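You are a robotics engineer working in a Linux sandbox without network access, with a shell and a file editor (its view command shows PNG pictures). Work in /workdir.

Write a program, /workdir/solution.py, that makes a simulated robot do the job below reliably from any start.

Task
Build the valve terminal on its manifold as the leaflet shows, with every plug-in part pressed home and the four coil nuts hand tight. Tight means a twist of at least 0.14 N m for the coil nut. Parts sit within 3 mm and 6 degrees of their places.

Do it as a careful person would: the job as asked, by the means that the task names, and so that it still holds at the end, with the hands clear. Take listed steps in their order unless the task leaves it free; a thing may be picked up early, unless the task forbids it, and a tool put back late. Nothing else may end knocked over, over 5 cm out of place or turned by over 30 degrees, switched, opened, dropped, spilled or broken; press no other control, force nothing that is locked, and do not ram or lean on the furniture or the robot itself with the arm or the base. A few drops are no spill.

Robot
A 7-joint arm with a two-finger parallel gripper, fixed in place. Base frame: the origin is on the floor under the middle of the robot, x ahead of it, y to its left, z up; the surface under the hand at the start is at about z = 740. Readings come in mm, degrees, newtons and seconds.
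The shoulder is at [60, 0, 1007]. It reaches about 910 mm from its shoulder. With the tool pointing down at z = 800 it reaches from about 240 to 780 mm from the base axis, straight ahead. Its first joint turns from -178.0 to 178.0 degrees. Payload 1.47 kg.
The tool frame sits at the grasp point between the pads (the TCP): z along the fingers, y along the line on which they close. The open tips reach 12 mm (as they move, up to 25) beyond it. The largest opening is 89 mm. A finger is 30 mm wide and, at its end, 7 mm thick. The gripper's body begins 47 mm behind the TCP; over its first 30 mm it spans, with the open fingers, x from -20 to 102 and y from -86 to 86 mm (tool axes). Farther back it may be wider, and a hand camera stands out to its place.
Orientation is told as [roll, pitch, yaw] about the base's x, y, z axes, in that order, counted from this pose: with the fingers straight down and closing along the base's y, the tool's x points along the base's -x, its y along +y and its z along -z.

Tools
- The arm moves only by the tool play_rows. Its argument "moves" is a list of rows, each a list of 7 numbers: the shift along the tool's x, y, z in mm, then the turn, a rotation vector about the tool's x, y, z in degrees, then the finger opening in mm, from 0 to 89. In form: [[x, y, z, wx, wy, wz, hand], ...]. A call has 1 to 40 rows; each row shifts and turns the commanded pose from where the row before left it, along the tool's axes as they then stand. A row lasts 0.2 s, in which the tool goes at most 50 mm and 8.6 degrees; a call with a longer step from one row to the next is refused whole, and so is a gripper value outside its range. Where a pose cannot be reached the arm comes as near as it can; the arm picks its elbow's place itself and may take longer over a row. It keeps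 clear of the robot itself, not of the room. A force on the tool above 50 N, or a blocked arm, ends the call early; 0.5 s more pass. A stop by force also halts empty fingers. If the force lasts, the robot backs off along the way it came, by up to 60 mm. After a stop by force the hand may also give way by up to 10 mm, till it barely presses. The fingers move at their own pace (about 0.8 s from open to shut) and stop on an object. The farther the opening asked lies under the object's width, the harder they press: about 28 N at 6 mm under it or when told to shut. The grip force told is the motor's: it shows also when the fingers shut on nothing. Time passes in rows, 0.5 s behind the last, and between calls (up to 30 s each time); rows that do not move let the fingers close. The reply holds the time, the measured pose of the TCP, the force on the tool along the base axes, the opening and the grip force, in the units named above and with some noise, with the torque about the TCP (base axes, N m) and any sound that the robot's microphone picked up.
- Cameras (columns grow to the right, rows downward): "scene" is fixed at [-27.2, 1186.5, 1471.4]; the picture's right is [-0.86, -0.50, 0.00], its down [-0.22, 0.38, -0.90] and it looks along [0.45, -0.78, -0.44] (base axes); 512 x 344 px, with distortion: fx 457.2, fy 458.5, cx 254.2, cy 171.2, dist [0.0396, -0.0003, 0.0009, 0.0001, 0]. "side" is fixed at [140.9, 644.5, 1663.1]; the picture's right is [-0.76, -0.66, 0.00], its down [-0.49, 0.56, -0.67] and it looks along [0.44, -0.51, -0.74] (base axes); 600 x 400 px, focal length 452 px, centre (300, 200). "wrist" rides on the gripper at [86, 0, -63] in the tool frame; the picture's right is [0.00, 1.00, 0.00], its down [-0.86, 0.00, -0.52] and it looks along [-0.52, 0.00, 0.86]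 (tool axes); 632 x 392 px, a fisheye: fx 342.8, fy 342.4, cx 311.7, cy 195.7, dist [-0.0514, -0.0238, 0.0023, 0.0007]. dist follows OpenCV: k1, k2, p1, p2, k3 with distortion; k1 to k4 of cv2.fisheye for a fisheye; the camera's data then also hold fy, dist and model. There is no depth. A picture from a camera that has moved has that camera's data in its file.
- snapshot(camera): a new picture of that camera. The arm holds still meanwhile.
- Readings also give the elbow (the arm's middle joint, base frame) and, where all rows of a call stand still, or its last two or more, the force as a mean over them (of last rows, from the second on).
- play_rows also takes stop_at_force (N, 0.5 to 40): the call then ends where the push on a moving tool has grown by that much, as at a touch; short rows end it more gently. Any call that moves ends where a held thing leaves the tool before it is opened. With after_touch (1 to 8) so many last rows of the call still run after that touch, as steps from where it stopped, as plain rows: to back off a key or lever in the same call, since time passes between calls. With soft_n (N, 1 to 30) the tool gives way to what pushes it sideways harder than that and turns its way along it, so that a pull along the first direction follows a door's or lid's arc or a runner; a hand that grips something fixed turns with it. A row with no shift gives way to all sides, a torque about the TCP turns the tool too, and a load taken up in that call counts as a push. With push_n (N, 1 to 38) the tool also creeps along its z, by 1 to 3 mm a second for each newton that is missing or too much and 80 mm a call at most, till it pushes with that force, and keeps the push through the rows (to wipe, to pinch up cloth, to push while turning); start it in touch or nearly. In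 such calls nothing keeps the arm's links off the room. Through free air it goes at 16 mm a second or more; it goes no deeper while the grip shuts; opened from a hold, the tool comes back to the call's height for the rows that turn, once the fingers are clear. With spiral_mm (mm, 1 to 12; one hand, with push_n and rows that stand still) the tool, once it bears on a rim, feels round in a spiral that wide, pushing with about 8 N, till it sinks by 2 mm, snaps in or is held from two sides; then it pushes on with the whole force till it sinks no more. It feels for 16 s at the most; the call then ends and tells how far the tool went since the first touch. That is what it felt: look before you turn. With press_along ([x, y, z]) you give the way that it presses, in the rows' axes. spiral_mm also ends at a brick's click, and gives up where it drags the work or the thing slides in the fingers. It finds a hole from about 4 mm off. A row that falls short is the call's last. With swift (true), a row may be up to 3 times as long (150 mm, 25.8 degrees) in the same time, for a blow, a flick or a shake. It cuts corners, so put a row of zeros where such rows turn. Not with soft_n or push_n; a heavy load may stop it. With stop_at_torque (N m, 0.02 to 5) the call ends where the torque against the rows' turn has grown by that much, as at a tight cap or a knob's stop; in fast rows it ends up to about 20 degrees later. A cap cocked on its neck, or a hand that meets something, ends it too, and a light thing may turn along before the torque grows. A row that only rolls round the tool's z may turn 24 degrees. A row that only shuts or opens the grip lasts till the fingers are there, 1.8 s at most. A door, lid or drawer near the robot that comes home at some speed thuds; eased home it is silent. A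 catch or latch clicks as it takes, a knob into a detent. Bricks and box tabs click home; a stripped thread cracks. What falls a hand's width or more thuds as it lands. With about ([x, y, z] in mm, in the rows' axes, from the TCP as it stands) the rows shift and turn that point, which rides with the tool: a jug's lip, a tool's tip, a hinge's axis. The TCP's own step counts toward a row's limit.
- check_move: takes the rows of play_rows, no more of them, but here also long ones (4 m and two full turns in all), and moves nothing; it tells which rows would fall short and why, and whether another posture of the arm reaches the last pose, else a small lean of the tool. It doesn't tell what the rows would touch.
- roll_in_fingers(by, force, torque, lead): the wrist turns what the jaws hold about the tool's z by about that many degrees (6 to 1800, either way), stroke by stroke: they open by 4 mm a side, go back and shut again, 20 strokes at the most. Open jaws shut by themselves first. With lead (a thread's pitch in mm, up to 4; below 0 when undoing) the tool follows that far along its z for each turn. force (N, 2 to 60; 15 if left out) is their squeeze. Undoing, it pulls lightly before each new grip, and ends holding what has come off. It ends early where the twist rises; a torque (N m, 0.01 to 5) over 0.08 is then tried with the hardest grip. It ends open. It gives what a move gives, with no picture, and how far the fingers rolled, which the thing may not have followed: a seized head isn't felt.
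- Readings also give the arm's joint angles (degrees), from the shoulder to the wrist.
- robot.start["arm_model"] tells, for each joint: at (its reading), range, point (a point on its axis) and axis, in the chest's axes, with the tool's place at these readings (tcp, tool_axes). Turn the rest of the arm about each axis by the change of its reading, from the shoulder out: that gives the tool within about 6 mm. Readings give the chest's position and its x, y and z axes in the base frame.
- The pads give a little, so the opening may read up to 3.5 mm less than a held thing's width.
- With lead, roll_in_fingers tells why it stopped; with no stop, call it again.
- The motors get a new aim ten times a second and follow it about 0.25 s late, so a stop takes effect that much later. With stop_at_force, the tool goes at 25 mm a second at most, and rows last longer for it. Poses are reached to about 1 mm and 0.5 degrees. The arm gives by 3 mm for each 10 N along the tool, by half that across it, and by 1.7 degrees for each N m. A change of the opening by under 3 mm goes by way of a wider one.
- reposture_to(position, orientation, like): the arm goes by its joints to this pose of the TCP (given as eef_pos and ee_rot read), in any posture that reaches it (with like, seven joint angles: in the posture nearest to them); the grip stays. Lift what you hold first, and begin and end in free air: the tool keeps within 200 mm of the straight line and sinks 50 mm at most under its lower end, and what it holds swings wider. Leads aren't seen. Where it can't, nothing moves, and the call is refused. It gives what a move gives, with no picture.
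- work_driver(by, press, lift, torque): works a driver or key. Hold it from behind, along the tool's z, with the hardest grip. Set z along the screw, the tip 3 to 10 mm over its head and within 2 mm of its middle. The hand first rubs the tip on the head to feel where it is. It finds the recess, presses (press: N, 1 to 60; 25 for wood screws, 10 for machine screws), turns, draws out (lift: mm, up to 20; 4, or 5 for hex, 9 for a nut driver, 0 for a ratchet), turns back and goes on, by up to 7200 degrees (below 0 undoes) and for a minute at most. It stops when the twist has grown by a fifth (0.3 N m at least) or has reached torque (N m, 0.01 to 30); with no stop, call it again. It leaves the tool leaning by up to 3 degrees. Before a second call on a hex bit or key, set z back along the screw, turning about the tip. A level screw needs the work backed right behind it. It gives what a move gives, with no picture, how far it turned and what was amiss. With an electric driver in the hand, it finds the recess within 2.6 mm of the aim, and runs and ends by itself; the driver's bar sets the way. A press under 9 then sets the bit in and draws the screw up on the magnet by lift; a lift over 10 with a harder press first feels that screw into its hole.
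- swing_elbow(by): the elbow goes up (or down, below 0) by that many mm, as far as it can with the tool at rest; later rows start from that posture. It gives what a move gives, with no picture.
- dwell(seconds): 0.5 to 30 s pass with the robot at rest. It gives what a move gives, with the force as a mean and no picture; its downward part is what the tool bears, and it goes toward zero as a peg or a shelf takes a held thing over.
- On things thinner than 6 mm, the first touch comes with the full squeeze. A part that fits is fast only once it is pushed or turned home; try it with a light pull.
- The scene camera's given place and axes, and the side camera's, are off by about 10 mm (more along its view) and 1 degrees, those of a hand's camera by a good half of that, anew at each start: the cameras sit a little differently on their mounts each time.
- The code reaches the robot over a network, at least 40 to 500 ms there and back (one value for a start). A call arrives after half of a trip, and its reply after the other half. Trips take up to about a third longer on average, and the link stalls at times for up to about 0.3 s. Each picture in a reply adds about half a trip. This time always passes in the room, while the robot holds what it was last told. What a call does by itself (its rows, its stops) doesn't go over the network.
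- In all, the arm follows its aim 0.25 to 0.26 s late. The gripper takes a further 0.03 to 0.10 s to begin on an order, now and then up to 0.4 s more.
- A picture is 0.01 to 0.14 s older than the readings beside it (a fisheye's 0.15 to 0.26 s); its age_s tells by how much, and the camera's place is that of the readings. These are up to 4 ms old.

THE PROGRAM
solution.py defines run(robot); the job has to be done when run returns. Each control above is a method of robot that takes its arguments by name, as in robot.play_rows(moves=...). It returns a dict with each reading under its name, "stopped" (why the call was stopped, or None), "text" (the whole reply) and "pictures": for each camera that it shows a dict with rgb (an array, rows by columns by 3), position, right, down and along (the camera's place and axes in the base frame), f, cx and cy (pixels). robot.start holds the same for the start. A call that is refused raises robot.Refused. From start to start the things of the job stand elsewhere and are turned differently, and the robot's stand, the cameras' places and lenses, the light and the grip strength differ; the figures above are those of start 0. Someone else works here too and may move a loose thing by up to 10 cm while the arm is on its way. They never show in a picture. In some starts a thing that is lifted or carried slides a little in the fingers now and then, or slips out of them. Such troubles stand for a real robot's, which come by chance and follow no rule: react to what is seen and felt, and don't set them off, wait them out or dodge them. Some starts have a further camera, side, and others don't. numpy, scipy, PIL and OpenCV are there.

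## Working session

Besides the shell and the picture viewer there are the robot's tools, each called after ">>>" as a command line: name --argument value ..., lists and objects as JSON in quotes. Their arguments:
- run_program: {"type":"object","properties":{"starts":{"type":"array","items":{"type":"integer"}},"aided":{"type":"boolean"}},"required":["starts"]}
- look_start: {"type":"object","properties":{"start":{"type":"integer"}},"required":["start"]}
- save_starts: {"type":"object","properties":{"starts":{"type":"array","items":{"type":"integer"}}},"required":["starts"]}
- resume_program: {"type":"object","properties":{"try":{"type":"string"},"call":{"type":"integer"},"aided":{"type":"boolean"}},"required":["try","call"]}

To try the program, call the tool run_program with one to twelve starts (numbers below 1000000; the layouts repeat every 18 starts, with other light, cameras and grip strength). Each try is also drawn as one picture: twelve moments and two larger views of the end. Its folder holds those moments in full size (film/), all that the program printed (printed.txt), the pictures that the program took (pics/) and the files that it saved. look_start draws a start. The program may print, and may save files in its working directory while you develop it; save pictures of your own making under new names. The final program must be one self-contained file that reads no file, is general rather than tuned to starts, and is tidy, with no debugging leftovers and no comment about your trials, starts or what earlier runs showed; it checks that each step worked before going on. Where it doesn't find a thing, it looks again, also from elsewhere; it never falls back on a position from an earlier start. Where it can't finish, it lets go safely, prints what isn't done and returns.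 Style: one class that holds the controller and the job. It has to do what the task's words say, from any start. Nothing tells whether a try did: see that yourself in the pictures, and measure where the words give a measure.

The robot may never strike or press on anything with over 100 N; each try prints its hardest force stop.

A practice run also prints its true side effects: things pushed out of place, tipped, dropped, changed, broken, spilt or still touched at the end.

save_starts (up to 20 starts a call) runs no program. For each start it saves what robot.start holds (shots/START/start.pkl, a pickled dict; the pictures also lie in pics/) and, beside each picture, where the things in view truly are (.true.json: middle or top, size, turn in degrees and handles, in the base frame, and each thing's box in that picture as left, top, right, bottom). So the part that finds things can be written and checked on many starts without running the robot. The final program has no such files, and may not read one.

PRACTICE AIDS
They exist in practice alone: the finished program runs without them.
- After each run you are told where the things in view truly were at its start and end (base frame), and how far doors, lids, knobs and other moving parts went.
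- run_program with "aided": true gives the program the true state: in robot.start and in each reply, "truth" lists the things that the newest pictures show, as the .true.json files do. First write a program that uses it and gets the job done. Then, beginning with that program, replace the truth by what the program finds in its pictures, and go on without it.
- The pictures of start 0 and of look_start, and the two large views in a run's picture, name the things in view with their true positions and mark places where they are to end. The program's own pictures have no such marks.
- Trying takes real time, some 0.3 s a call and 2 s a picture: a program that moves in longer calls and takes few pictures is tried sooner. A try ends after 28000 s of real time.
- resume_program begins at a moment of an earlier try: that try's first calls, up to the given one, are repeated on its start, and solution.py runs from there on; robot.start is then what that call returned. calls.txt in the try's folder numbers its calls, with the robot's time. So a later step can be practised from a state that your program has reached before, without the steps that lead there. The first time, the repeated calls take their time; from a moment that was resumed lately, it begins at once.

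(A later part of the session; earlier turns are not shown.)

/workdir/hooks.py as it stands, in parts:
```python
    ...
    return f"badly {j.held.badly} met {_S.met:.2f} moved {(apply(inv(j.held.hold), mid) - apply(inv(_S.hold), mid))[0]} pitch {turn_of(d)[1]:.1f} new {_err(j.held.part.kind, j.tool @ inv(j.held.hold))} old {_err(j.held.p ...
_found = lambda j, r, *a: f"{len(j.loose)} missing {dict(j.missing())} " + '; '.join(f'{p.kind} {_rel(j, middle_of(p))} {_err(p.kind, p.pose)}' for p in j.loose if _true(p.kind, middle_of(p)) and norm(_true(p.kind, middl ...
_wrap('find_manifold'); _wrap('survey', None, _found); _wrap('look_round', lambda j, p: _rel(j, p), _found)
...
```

```bash
cd /workdir; sed -i 's/_found = lambda j, r, \*a:/_found = lambda j, r, *a, **k:/' hooks.py; grep -n -E "heard|> (press|tighten|start_nut) |< inspect" runs/023_start2000/log.txt | awk -F: '$1>560' | sed -E 's/ J [-0-9 ]*//; s/  +/ /g; s/Tz.*(\{.heard)/ \1/' | cut -c1-170 | head -30
```

```text
569: 412 853 > start_nut 
573: 415 865 > tighten 
610: 452 954 . {'moves': 17, 'push_n': 3, 'stop_at_torque': 0.08} [549.2, 125.2, 853.6] [-0.1, 0.0, -26.5] F [-0.7, 0.8, 0.0] {'heard': 'pop', 'stopped in row 3': 'the to
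614: 456 961 . {'moves': 2} [549.5, 126.1, 853.0] [-0.1, 0.2, -145.4] F [0.24, 0.15, 0.2] {'heard': 'snap'}
620: 460 970 > press 
634: 474 992 < inspect -0.3 met 0.83 ERR [ 0.1 -0.2 0.7] yaw 0.0 tilt 0/0 cpu 0.2
661: 490 1026 > start_nut 
663: 492 1037 . {'moves': 40, 'push_n': 3, 'stop_at_torque': 0.1} [547.6, 78.9, 855.1] [0.0, 0.3, 34.7] F [0.2, -0.72, 2.08] {'heard': 'pop'}
665: 493 1038 > tighten 
689: 517 1098 . {'moves': 17, 'push_n': 3, 'stop_at_torque': 0.08} [549.4, 79.7, 852.0] [0.3, 0.1, 23.9] F [-0.93, 0.5, 2.21] {'heard': 'snap'}
694: 522 1108 . {'moves': 2} [549.0, 80.0, 854.7] [-0.3, 0.1, -5.8] F [-0.58, -0.98, 0.45] {'heard': 'pop'}
695: 523 1113 . {'moves': 17, 'push_n': 3, 'stop_at_torque': 0.08} [548.9, 79.5, 852.7] [-0.3, -0.1, 24.2] F [0.5, -0.97, 3.33] {'heard': 'snap'}
701: 529 1125 . {'moves': 17, 'push_n': 3, 'stop_at_torque': 0.08} [548.3, 79.8, 852.8] [-0.1, 0.0, -44.0] F [-0.9, 0.5, 0.6] {'heard': 'pop', 'stopped in row 3': 'the to
711: 537 1144 > press 
718: 544 1156 > press 
725: 551 1168 > press 
733: 559 1183 > press 
739: 565 1194 > press 
746: 572 1207 > press 
760: 586 1230 < inspect -3.0 met 0.61 ERR [-1.9 -0.2 -0.3] yaw 0.0 tilt 0/2 cpu 0.2
790: 605 1271 > start_nut 
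791: 606 1273 . {'moves': 6, 'push_n': 3} [550.2, -11.6, 859.1] [-0.2, 0.0, -15.4] F [-0.12, -0.21, 0.51] {'heard': 'pop'}
794: 608 1284 > tighten 
814: 628 1339 . {'moves': 17, 'push_n': 3, 'stop_at_torque': 0.08} [549.1, -12.3, 852.4] [0.2, 0.0, 13.3] F [-0.54, -0.21, 3.18] {'heard': 'snap'}
827: 641 1367 . {'moves': 17, 'push_n': 3, 'stop_at_torque': 0.08} [549.8, -10.7, 852.6] [-0.3, -0.1, -55.5] F [-0.1, -0.1, -0.8] {'heard': 'pop', 'stopped in row 4': 'th
837: 649 1388 > press 
843: 655 1399 > press 
850: 662 1411 > press 
856: 668 1422 > press 
862: 674 1434 > press 
```

```bash
cd /workdir && ls
```

```text
__pycache__
a.txt
b.txt
ba0.py
build.sh
cal0.npy
cal0b.npy
cal2.pkl
cal_all.pkl
calall.py
cam.py
chk.py
col1.py
col2.py
col3.py
col4.py
collect_proto.py
cols.npy
core.py
core_old.py
core_v2.py
core_v4.py
core_v5.py
core_v6.py
data
dev.py
e1.py
ex.py
find.py
find_old.py
find_v2.py
find_v4.py
find_v5.py
find_v6.py
findman_proto.py
fitman.py
fitparts.py
fix.pkl
geo.py
hooks.py
inhand.pkl
job.py
job_old.py
job_v2.py
job_v3.py
job_v4.py
job_v5.py
job_v6.py
lg.sh
man_rough.pkl
mont.py
mosaic.py
od.py
pics
plan.py
plan_old.py
plan_v2.py
plan_v4.py
plan_v5.py
plan_v6.py
rp.py
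runs
shots
solution.py
start0
sub.py
sup.pkl
t1.py
t10.py
t11.py
t12.py
t13.py
t14.py
t15.py
t16.py
t17.py
t18.py
t19.py
t2.py
t20.py
t21.py
t22.py
t23.py
t24.py
t25.py
t26.py
t27.py
t28.py
t29.py
t3.py
t30.py
t31.py
t32.py
t33.py
t34.py
t35.py
t36.py
t37.py
t38.py
t38h.py
t39.py
t4.py
t40.py
t41.py
t42.py
t43.py
t44.py
t45.py
t46.py
t47.py
t48.py
t49.py
t5.py
t50.py
t6.py
t7.py
t8.py
t9.py
tq.py
v
```

```bash
cd /workdir && wc -l core.py find.py plan.py job.py hooks.py && sed -n 1,330p job.py
```

```text
  488 core.py
  267 find.py
  270 plan.py
  626 job.py
   88 hooks.py
 1739 total


# ---------------------------------------------------------------- the job

STILL = np.zeros(6)
TIGHT = 0.17  # N m; the task asks for 0.14
NUT_CLEAR = 34  # an opening that turns freely round a nut


class ValveTerminal:
    """Controls the arm and does the job.  A step that fails raises RuntimeError and is tried again."""

    def __init__(self, robot):
        self.robot, self.opening, self.mount, self.balance = robot, 89, np.eye(4), None
        self.manifold, self.furnishings, self.loose, self.held = None, [], [], None
        self.goals = [SimpleNamespace(kind=kind, shape=PARTS[kind], place=place, pose=None, done=False) for kind, place in STEPS]
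        self.view, self.surveys, self.unfound = None, 0, Counter()  # the newest view; the parts that the last survey missed
        self.mishaps, self.tried = [], []  # places to look at before going on; parts that could not be picked up
        self.snaps = 0  # how many parts were heard snapping in, less those heard coming loose
        self.read(robot.start)
        self.aim = self.tool

    @property
    def built(self):
        return [goal for goal in self.goals if goal.done]

    @property
    def plugged(self):
        return [goal for goal in self.built if goal.kind not in ("coil", "nut")]

    @property
    def unbuilt(self):
        return [goal for goal in self.goals if not goal.done]

    # ------------------------------------------------------------ moving

    def read(self, reply):
        self.reply = reply
        self.tool = pose_of(Rotation.from_euler("xyz", reply["ee_rot"], degrees=True).as_matrix() @ DOWN, reply["eef_pos"])
        self.twist = to_polar(self.tool, 180 - reply["joint angles"][6])[5]
        self.snaps += ("snap" in str(reply.get("heard"))) - ("pop" in str(reply.get("heard")))

    def fail(self, reason):
        """Ends a try with a mishap at the hand's place."""
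        self.mishaps.append(self.tool[:3, 3])
        raise RuntimeError(reason)

    def play(self, rows, **options):
        """Plays rows of shifts and turns; tells whether something stopped them."""
        for first in range(0, len(rows), 40):
            batch = rows[first:first + 40]
            self.read(self.robot.play_rows(moves=[[*map(float, row), float(self.opening)] for row in batch], **options))
            for row in batch:
                self.aim = self.aim @ pose_of(turn(row[3:]), row[:3])
            lag = inv(self.aim) @ self.tool
            if self.reply["stopped"] or "push_n" in options or norm(lag[:3, 3]) > 3 or norm(turn_of(lag)) > 2:
                self.aim = self.tool
            if self.held and (self.reply["width"] < 4 or "left the tool" in str(self.reply["stopped"])):
                self.held = None
                self.fail("it slipped out of the fingers")
            if self.held and abs(self.reply["width"] - self.held.width) > 4.5:
                self.held.badly = True
            if self.reply["stopped"]:
                return True
        return False

    def move(self, *poses, step=48, **options):
        return self.play(rows_along([self.aim, *poses], step) + [STILL], **options)

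    def rise(self, height):
        self.move(shifted(self.aim, height * UP))

    def set_fingers(self, opening):
        self.opening = opening
        self.play([STILL] * 2)

    def settle_at(self, pose, **options):
        """Corrects the aim till the tool stands at the pose; tells whether something stopped it."""
        for _ in range(4):
            error, twist = (pose - self.tool)[:3, 3], turn_of(pose @ inv(self.tool))
            if norm(error[:2]) < 0.6 and abs(error[2]) < 1 and norm(twist) < 0.6:
                break
            if self.move(pose_of(turn(twist) @ self.aim[:3, :3], self.aim[:3, 3] + error), **options):
                return True
        self.aim = self.tool  # later moves keep the correction
        return False

    def push_down(self, force, rows=8, **options):
        self.play([STILL] * rows, push_n=force, press_along=(-self.aim[2, :3]).tolist(), **options)

    def ease_off(self, opening):
        """Opens the fingers after a push, which leaves the commanded pose deeper than the tool."""
        self.set_fingers(opening)
        self.aim = self.tool

    def terrain(self, without=None):
        fixed = [make_thing(shape, self.manifold) for shape in (MANIFOLD_OUTLINE, PIN_ROWS, CARTONS, WALLS)]
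        return make_terrain([thing for thing in fixed + self.furnishings + self.built + self.loose if thing is not without], self.manifold[2, 3])

    def shortfall(self, poses):
        """Why the arm does not get through the poses; empty if it does."""
        rows = rows_along(poses, np.inf, np.inf)
        return str(self.robot.check_move(moves=[[*map(float, row), float(self.opening)] for row in rows]).get("would fall short", ""))

    def routes_to(self, goal, terrain):
        load = apply(inv(self.held.hold), self.held.part.shape.corners) if self.held else np.zeros((0, 3))
        return routes(terrain, self.aim, self.twist, goal, self.held.width if self.held else self.opening, load)

    def route_to(self, goal, terrain, *beyond):
        """Poses that lead to the goal; None if the arm does not get there and on through the poses beyond."""
        for poses in self.routes_to(goal, terrain)[:2]:
            shortfall = self.shortfall(poses + list(beyond))
            if not shortfall:
                return poses
        if re.search("joint [135] at its end", shortfall) and abs(self.reply["joint angles"][2]) > 45:
            self.follow(self.routes_to(home_pose(bearing(self.tool[:3, 3])), terrain)[0])
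            self.go_home(bearing(self.tool[:3, 3]))
            return self.route_to(goal, terrain, *beyond) if abs(self.reply["joint angles"][2]) < 45 else None
        return None

    def follow(self, poses):
        snaps = self.snaps
        if self.move(*poses[1:], poses[-1]) or self.snaps < snaps:
            self.fail("the arm met something on its way")

    def go_home(self, around):
        """Brings the arm into its plain posture, high over the bench."""
        self.robot.reposture_to(position=home_pose(around)[:3, 3].tolist(), orientation=[0, 0, around + 30], like=[around, -20, 0, 118, 0, 80, 150])
        self.read(self.robot.dwell(seconds=0.5))
        self.aim = self.tool

    def travel(self, goal, terrain):
        poses = self.route_to(goal, terrain)
        if poses is None:
            self.move(shifted(self.aim, -40 * self.aim[:3, 2]), stop_at_force=5)
            raise RuntimeError("the arm does not get there")
        self.follow(poses)

    def hover(self, tool, terrain, opening, back):
        """The tool's pose drawn back along the fingers, and raised if that is too low to travel."""
        tool = shifted(tool, -back * tool[:3, 2])
        return shifted(tool, max(0, -headroom(terrain, tool[None], opening)[0]) * UP)

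    # ------------------------------------------------------------ looking

    def look(self):
        picture = self.robot.snapshot(camera="wrist")["pictures"]["wrist"]
        self.view = make_view(picture, self.tool, self.reply["width"], self.mount)
        return self.view

    def looks(self, shots):
        """Pictures from those of the (eye, target, twist) shots that the arm reaches."""
        terrain, views = self.terrain(), []
        if self.opening < 89:
            self.move(self.hover(self.aim, terrain, 89, 0))
            self.set_fingers(89)
        for shot in shots:
            poses = self.route_to(viewpoint(terrain, *shot), terrain)
            if poses is not None:
                self.follow(poses)
                views.append(self.look())
        return views

    def ring(self, target, twists, distance):
        """Shots of the target from several sides, each with the fingers pointing down."""
        sights = [(upright_tool(target, twist) @ CAMERA)[:3, 2] for twist in twists]
        return [(target - distance * sight, target, twist) for sight, twist in zip(sights, twists)]

    def rate(self, views, clutter=()):
        for view in views:
            rate_paints(view, self.balance)
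            mask_paints(view, clutter)

    def find_manifold(self):
        """Looks from high up till two pictures agree on the manifold's place and closer ones bear it out."""
        seen = [spot_manifold(make_view(self.robot.start["pictures"]["wrist"], self.tool, self.reply["width"], self.mount))[1]]
        for around in (0, 20, -20, 35, -35, 10, -10):
            self.go_home(around)
            sure, pose = spot_manifold(self.look())
            if sure > 0.9 and any(norm((pose - other)[:3, 3]) < 35 and angle(pose[:3, 0], other[:3, 0]) < 9 for other in seen):
                if self.calibrate(pose):
                    return
            seen.append(pose)
        raise RuntimeError("the manifold was not found")

    def calibrate(self, pose):
        """Fits the manifold's pose and the hand camera's mount and colours, and surveys the bench; tells whether the fit is good."""
        self.manifold, self.furnishings = pose, [make_thing(shape, pose @ start) for shape, start in FURNISHINGS]
        near, far = apply(pose, np.array([(0, 60, 30), (0, -80, 30)]))
        close = self.looks(self.ring(near, (30, 90, 170), 190) + self.ring(far, (190, 270, 330), 190))
        views = close + self.looks(self.survey_shots())
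        pose, _, mount = fit_edges(MANIFOLD, pose, views, (50, 50, 0.01, 0.01, 0.01, 5), (25, 20, 16, 12, 9, 6, 4), mount=np.eye(4))
        pose, met, mount = fit_edges(MANIFOLD, pose, views, (50, 50, 5, 0.01, 0.01, 5), (3, 3, 2, 2, 2), mount=mount)
        if met < 0.6:
            return False
        self.manifold, self.mount = pose, mount
        for goal in self.goals:
            goal.pose = pose @ pose_of(place=goal.place)
        beside = grid(np.r_[-200:-80:8, 70:190:8], np.arange(-190, 190, 8), [0])
        self.balance = colour_balance(close, apply(pose, beside), BENCH_RGB)
        self.survey(views)
        return True

    def survey_shots(self):
        """Passes along the bench; later surveys look from other places, and also along its near edge."""
        spots, shots = np.linspace(-570, 540, 9) + (0, 40, -30)[self.surveys % 3], []
        passes = ((-120, -100, 90), (100, 150, 270), (-250, -240, 230))[:2 + (self.surveys > 0)]
        for eye, target, twist in passes:
            shots += [(*apply(self.manifold, np.array([(eye, y, 300 - self.surveys % 2 * 30), (target, y, 0)])), twist) for y in spots]
            spots = spots[::-1]
        return shots if self.twist < 180 else shots[::-1]

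    def survey(self, views=None, mistaken=()):
        """Finds the trays, the leaflet and all loose parts anew; what was mistaken for a part is only kept clear of."""
        if views is None:
            ends = apply(self.manifold, np.array([(0, 90, 30), (0, -110, 30)]))
            views = self.looks(self.survey_shots() + [shot for end in ends for shot in self.ring(end, (90, 180, 270), 220)])
        self.surveys += 1
        self.rate(views, [(make_thing(MANIFOLD_OUTLINE, self.manifold), PAINTS)])
        for thing in self.furnishings:
            thing.pose, met = find_furnishing(thing.shape, thing.pose, views)
            if met < 0.4 and self.surveys < 3:
                return self.survey()
        floors = [apply(tray.pose, grid(np.arange(-100, 101, 10), np.arange(-95, 96, 10), [4])) for tray in self.furnishings[1:]]
        self.balance = colour_balance(views, np.vstack(floors), TRAY_RGB)
        self.loose = [make_thing(part.shape, part.pose) for part in mistaken]
        self.search(views, apply(self.manifold, grid(np.arange(-330, 330, 4), np.arange(-610, 590, 4), [0])).reshape(165, -1, 3))
        self.unfound = self.missing()

    def look_round(self, place):
        """Finds anew the loose parts round a place, from close by."""
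        place = np.r_[place[:2], self.manifold[2, 3] + 15]
        views = self.looks(self.ring(place, (60, 130, 230, 300) if self.twist < 180 else (300, 230, 130, 60), 230))
        self.loose = [part for part in self.loose if abs(middle_of(part) - place)[:2].max() > 70]
        if views:
            self.search(views, place + grid(np.arange(-140, 141, 4), np.arange(-140, 141, 4), [0]).reshape(71, -1, 3))

    def missing(self):
        return Counter(goal.kind for goal in self.unbuilt) - Counter(part.kind for part in self.loose)

    def search(self, views, places):
        """Looks for the missing parts on a grid of places; for those still missing, also on the manifold and propped at any angle."""
        outline, leaflet = make_thing(MANIFOLD_OUTLINE, self.manifold), make_thing(LEAFLET_OUTLINE, self.furnishings[0].pose)
        clutter = [(make_thing(shape, self.manifold), PAINTS) for shape in (CARTONS, BEYOND_BENCH)]
        clutter += [(thing, {prism[3] for prism in thing.shape.prisms}) for thing in self.built]
        clutter += [(make_thing(PIN_ROWS, self.manifold), ("brass", "yellow"))]
        floor, blinds = make_terrain([outline] + self.furnishings[1:] + self.built, self.manifold[2, 3], (0, -3, 8)), [outline, leaflet] + self.built
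        manifold_paints = outline, ("grey", "white", "black", "tray")
        self.rate(views, clutter + [(leaflet, PAINTS), manifold_paints])
        self.loose += find_parts(views, self.missing(), places, floor, blinds, self.loose, 0.58)
        if self.missing() and (self.surveys > 1 or self.missing() - self.unfound and self.built):
            self.rate(views, clutter + [(leaflet, PAINTS)])
            deck = apply(self.manifold, grid(np.arange(-72, 73, 4), np.arange(-220, 190, 4), [0])).reshape(37, -1, 3)
            for margin in (-3, 8):  # on the lowest surface, then across gaps
                level = SimpleNamespace(layers={0: floor.layers[0], -3: floor.layers[margin]}, bench=floor.bench)
                self.loose += find_parts(views, self.missing(), deck, level, blinds, self.loose, 0.72)
            self.rate(views, clutter + [(leaflet, ("white",)), manifold_paints])
            self.loose += find_parts(views, self.missing(), places, floor, blinds, self.loose, 0.75, propped=True)

    def others(self, thing):
        return [other for other in [make_thing(MANIFOLD_OUTLINE, self.manifold)] + self.built + self.loose if other is not thing]

    def confirm(self, part):
        """Whether a picture shows the part where it is believed to lie; if so its pose is refined."""
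        view, others = self.look(), self.others(part)
        steps = grid(np.arange(-4, 5), np.arange(-4, 5), [0], [0], [0], np.arange(-6, 7, 2))
        support = seek_edges(part.shape, part.pose, view, steps, np.eye(3), others) - 0.004 * norm(steps, axis=1)
        start = nudged(part.shape, part.pose, steps[support.argmax()])
        pose, met, _ = fit_edges(part.shape, start, [view], (2, 2, 0.01, 0.01, 0.01, 3), (4, 3, 3), others)
        self.rate([view])
        rate, _ = agreement(make_thing(part.shape, pose), [view])
        if met + rate / 200 < 0.5 or rate < 0:
            return False
        part.pose = pose
        return True

    def look_in_hand(self):
        """Measures how the part sits between the fingers; one that has slid or turned much is held badly."""
        view, shape, closing = self.look(), self.held.part.shape, self.tool[:3, 1]
        pose, level = self.tool @ inv(self.held.hold), unit(np.cross(UP, closing))
        axes = np.c_[level, closing, np.cross(level, closing)]
        steps = grid(np.arange(-7, 8), [0], np.arange(-4, 25), [0], np.arange(-25, 26, 2.5), [0])
        support = seek_edges(shape, pose, view, steps, axes) - 0.04 * np.sqrt(norm(steps * (3, 0, 0.25, 0, 0.5, 0), axis=1))
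        step = steps[support.argmax()]
        pose, met, _ = fit_edges(shape, nudged(shape, pose, step, axes), [view], (0.3, 0.1, 0.3, 0.1, 1, 0.1), (5, 4, 3), axes=axes)
        if met > 0.35:
            self.held.hold = inv(pose) @ self.tool
            self.held.badly |= norm(step[:3]) > (3.5 if self.held.part.kind == "nut" else 7) or abs(step[4]) > 12

    def inspect(self, goal):
        """How high a part stands over its goal; inf if it is not seen there from any side."""
        height = np.inf
        for twist in (np.clip(self.twist, 40, 320), 90, 180, 270):
            for view in self.looks(self.ring(middle_of(goal), [twist], 165)) if height > 2 else ():
                self.rate([view])
                height = min(height, height_over(goal, view, self.others(goal)))
        return height

    def sits(self, goal):
        """Whether a part is seen in its place; one that stands high is pressed home first."""
        height = self.inspect(goal)
        if 2.5 < height < np.inf:
            self.press(goal)
            height = self.inspect(goal)
        return height < (np.inf if goal.kind == "nut" else 2.5)

    def review(self, goals):
        """Looks whether built parts are still in their places; those that are not will be built in again."""
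        self.view = None
        for goal in sorted(goals, key=lambda goal: goal.place[1] - goal.place[2] / 100):
            if self.view is None or height_over(goal, self.view, self.others(goal)) > 2:
                goal.done = self.sits(goal)

    # ------------------------------------------------------------ handling parts

    def plan_grasps(self, parts, goal):
        """Grasps of any of the parts, best first; skewed ones only where no straight one fits."""
        terrains = [(part, self.terrain(part)) for part in parts]
        grasps = [grasp for part, terrain in terrains for grasp in grasps_of(part, terrain, goal)]
        if len(grasps) < 20 and not parts[0].shape.round:
            grasps += [grasp for part, terrain in terrains for skew in (12, -12, 24, -24, 36, -36) for grasp in grasps_of(part, terrain, goal, skew)]
        return sorted(grasps, key=lambda grasp: grasp.cost)

    def reachable_grasp(self, grasps):
        """The first of the grasps that the arm reaches, with the poses that lead over it."""
        terrain, refused = self.terrain(), []
        for grasp in grasps:
            if len(refused) < 12 and all(norm(turn_of(inv(grasp.tool) @ tool)) > 12 for tool in refused):
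                self.opening = max(grasp.opening, 50)
                poses = self.route_to(self.hover(grasp.tool, terrain, self.opening, 70), terrain, shifted(grasp.tool, 50 * UP), grasp.tool)
```

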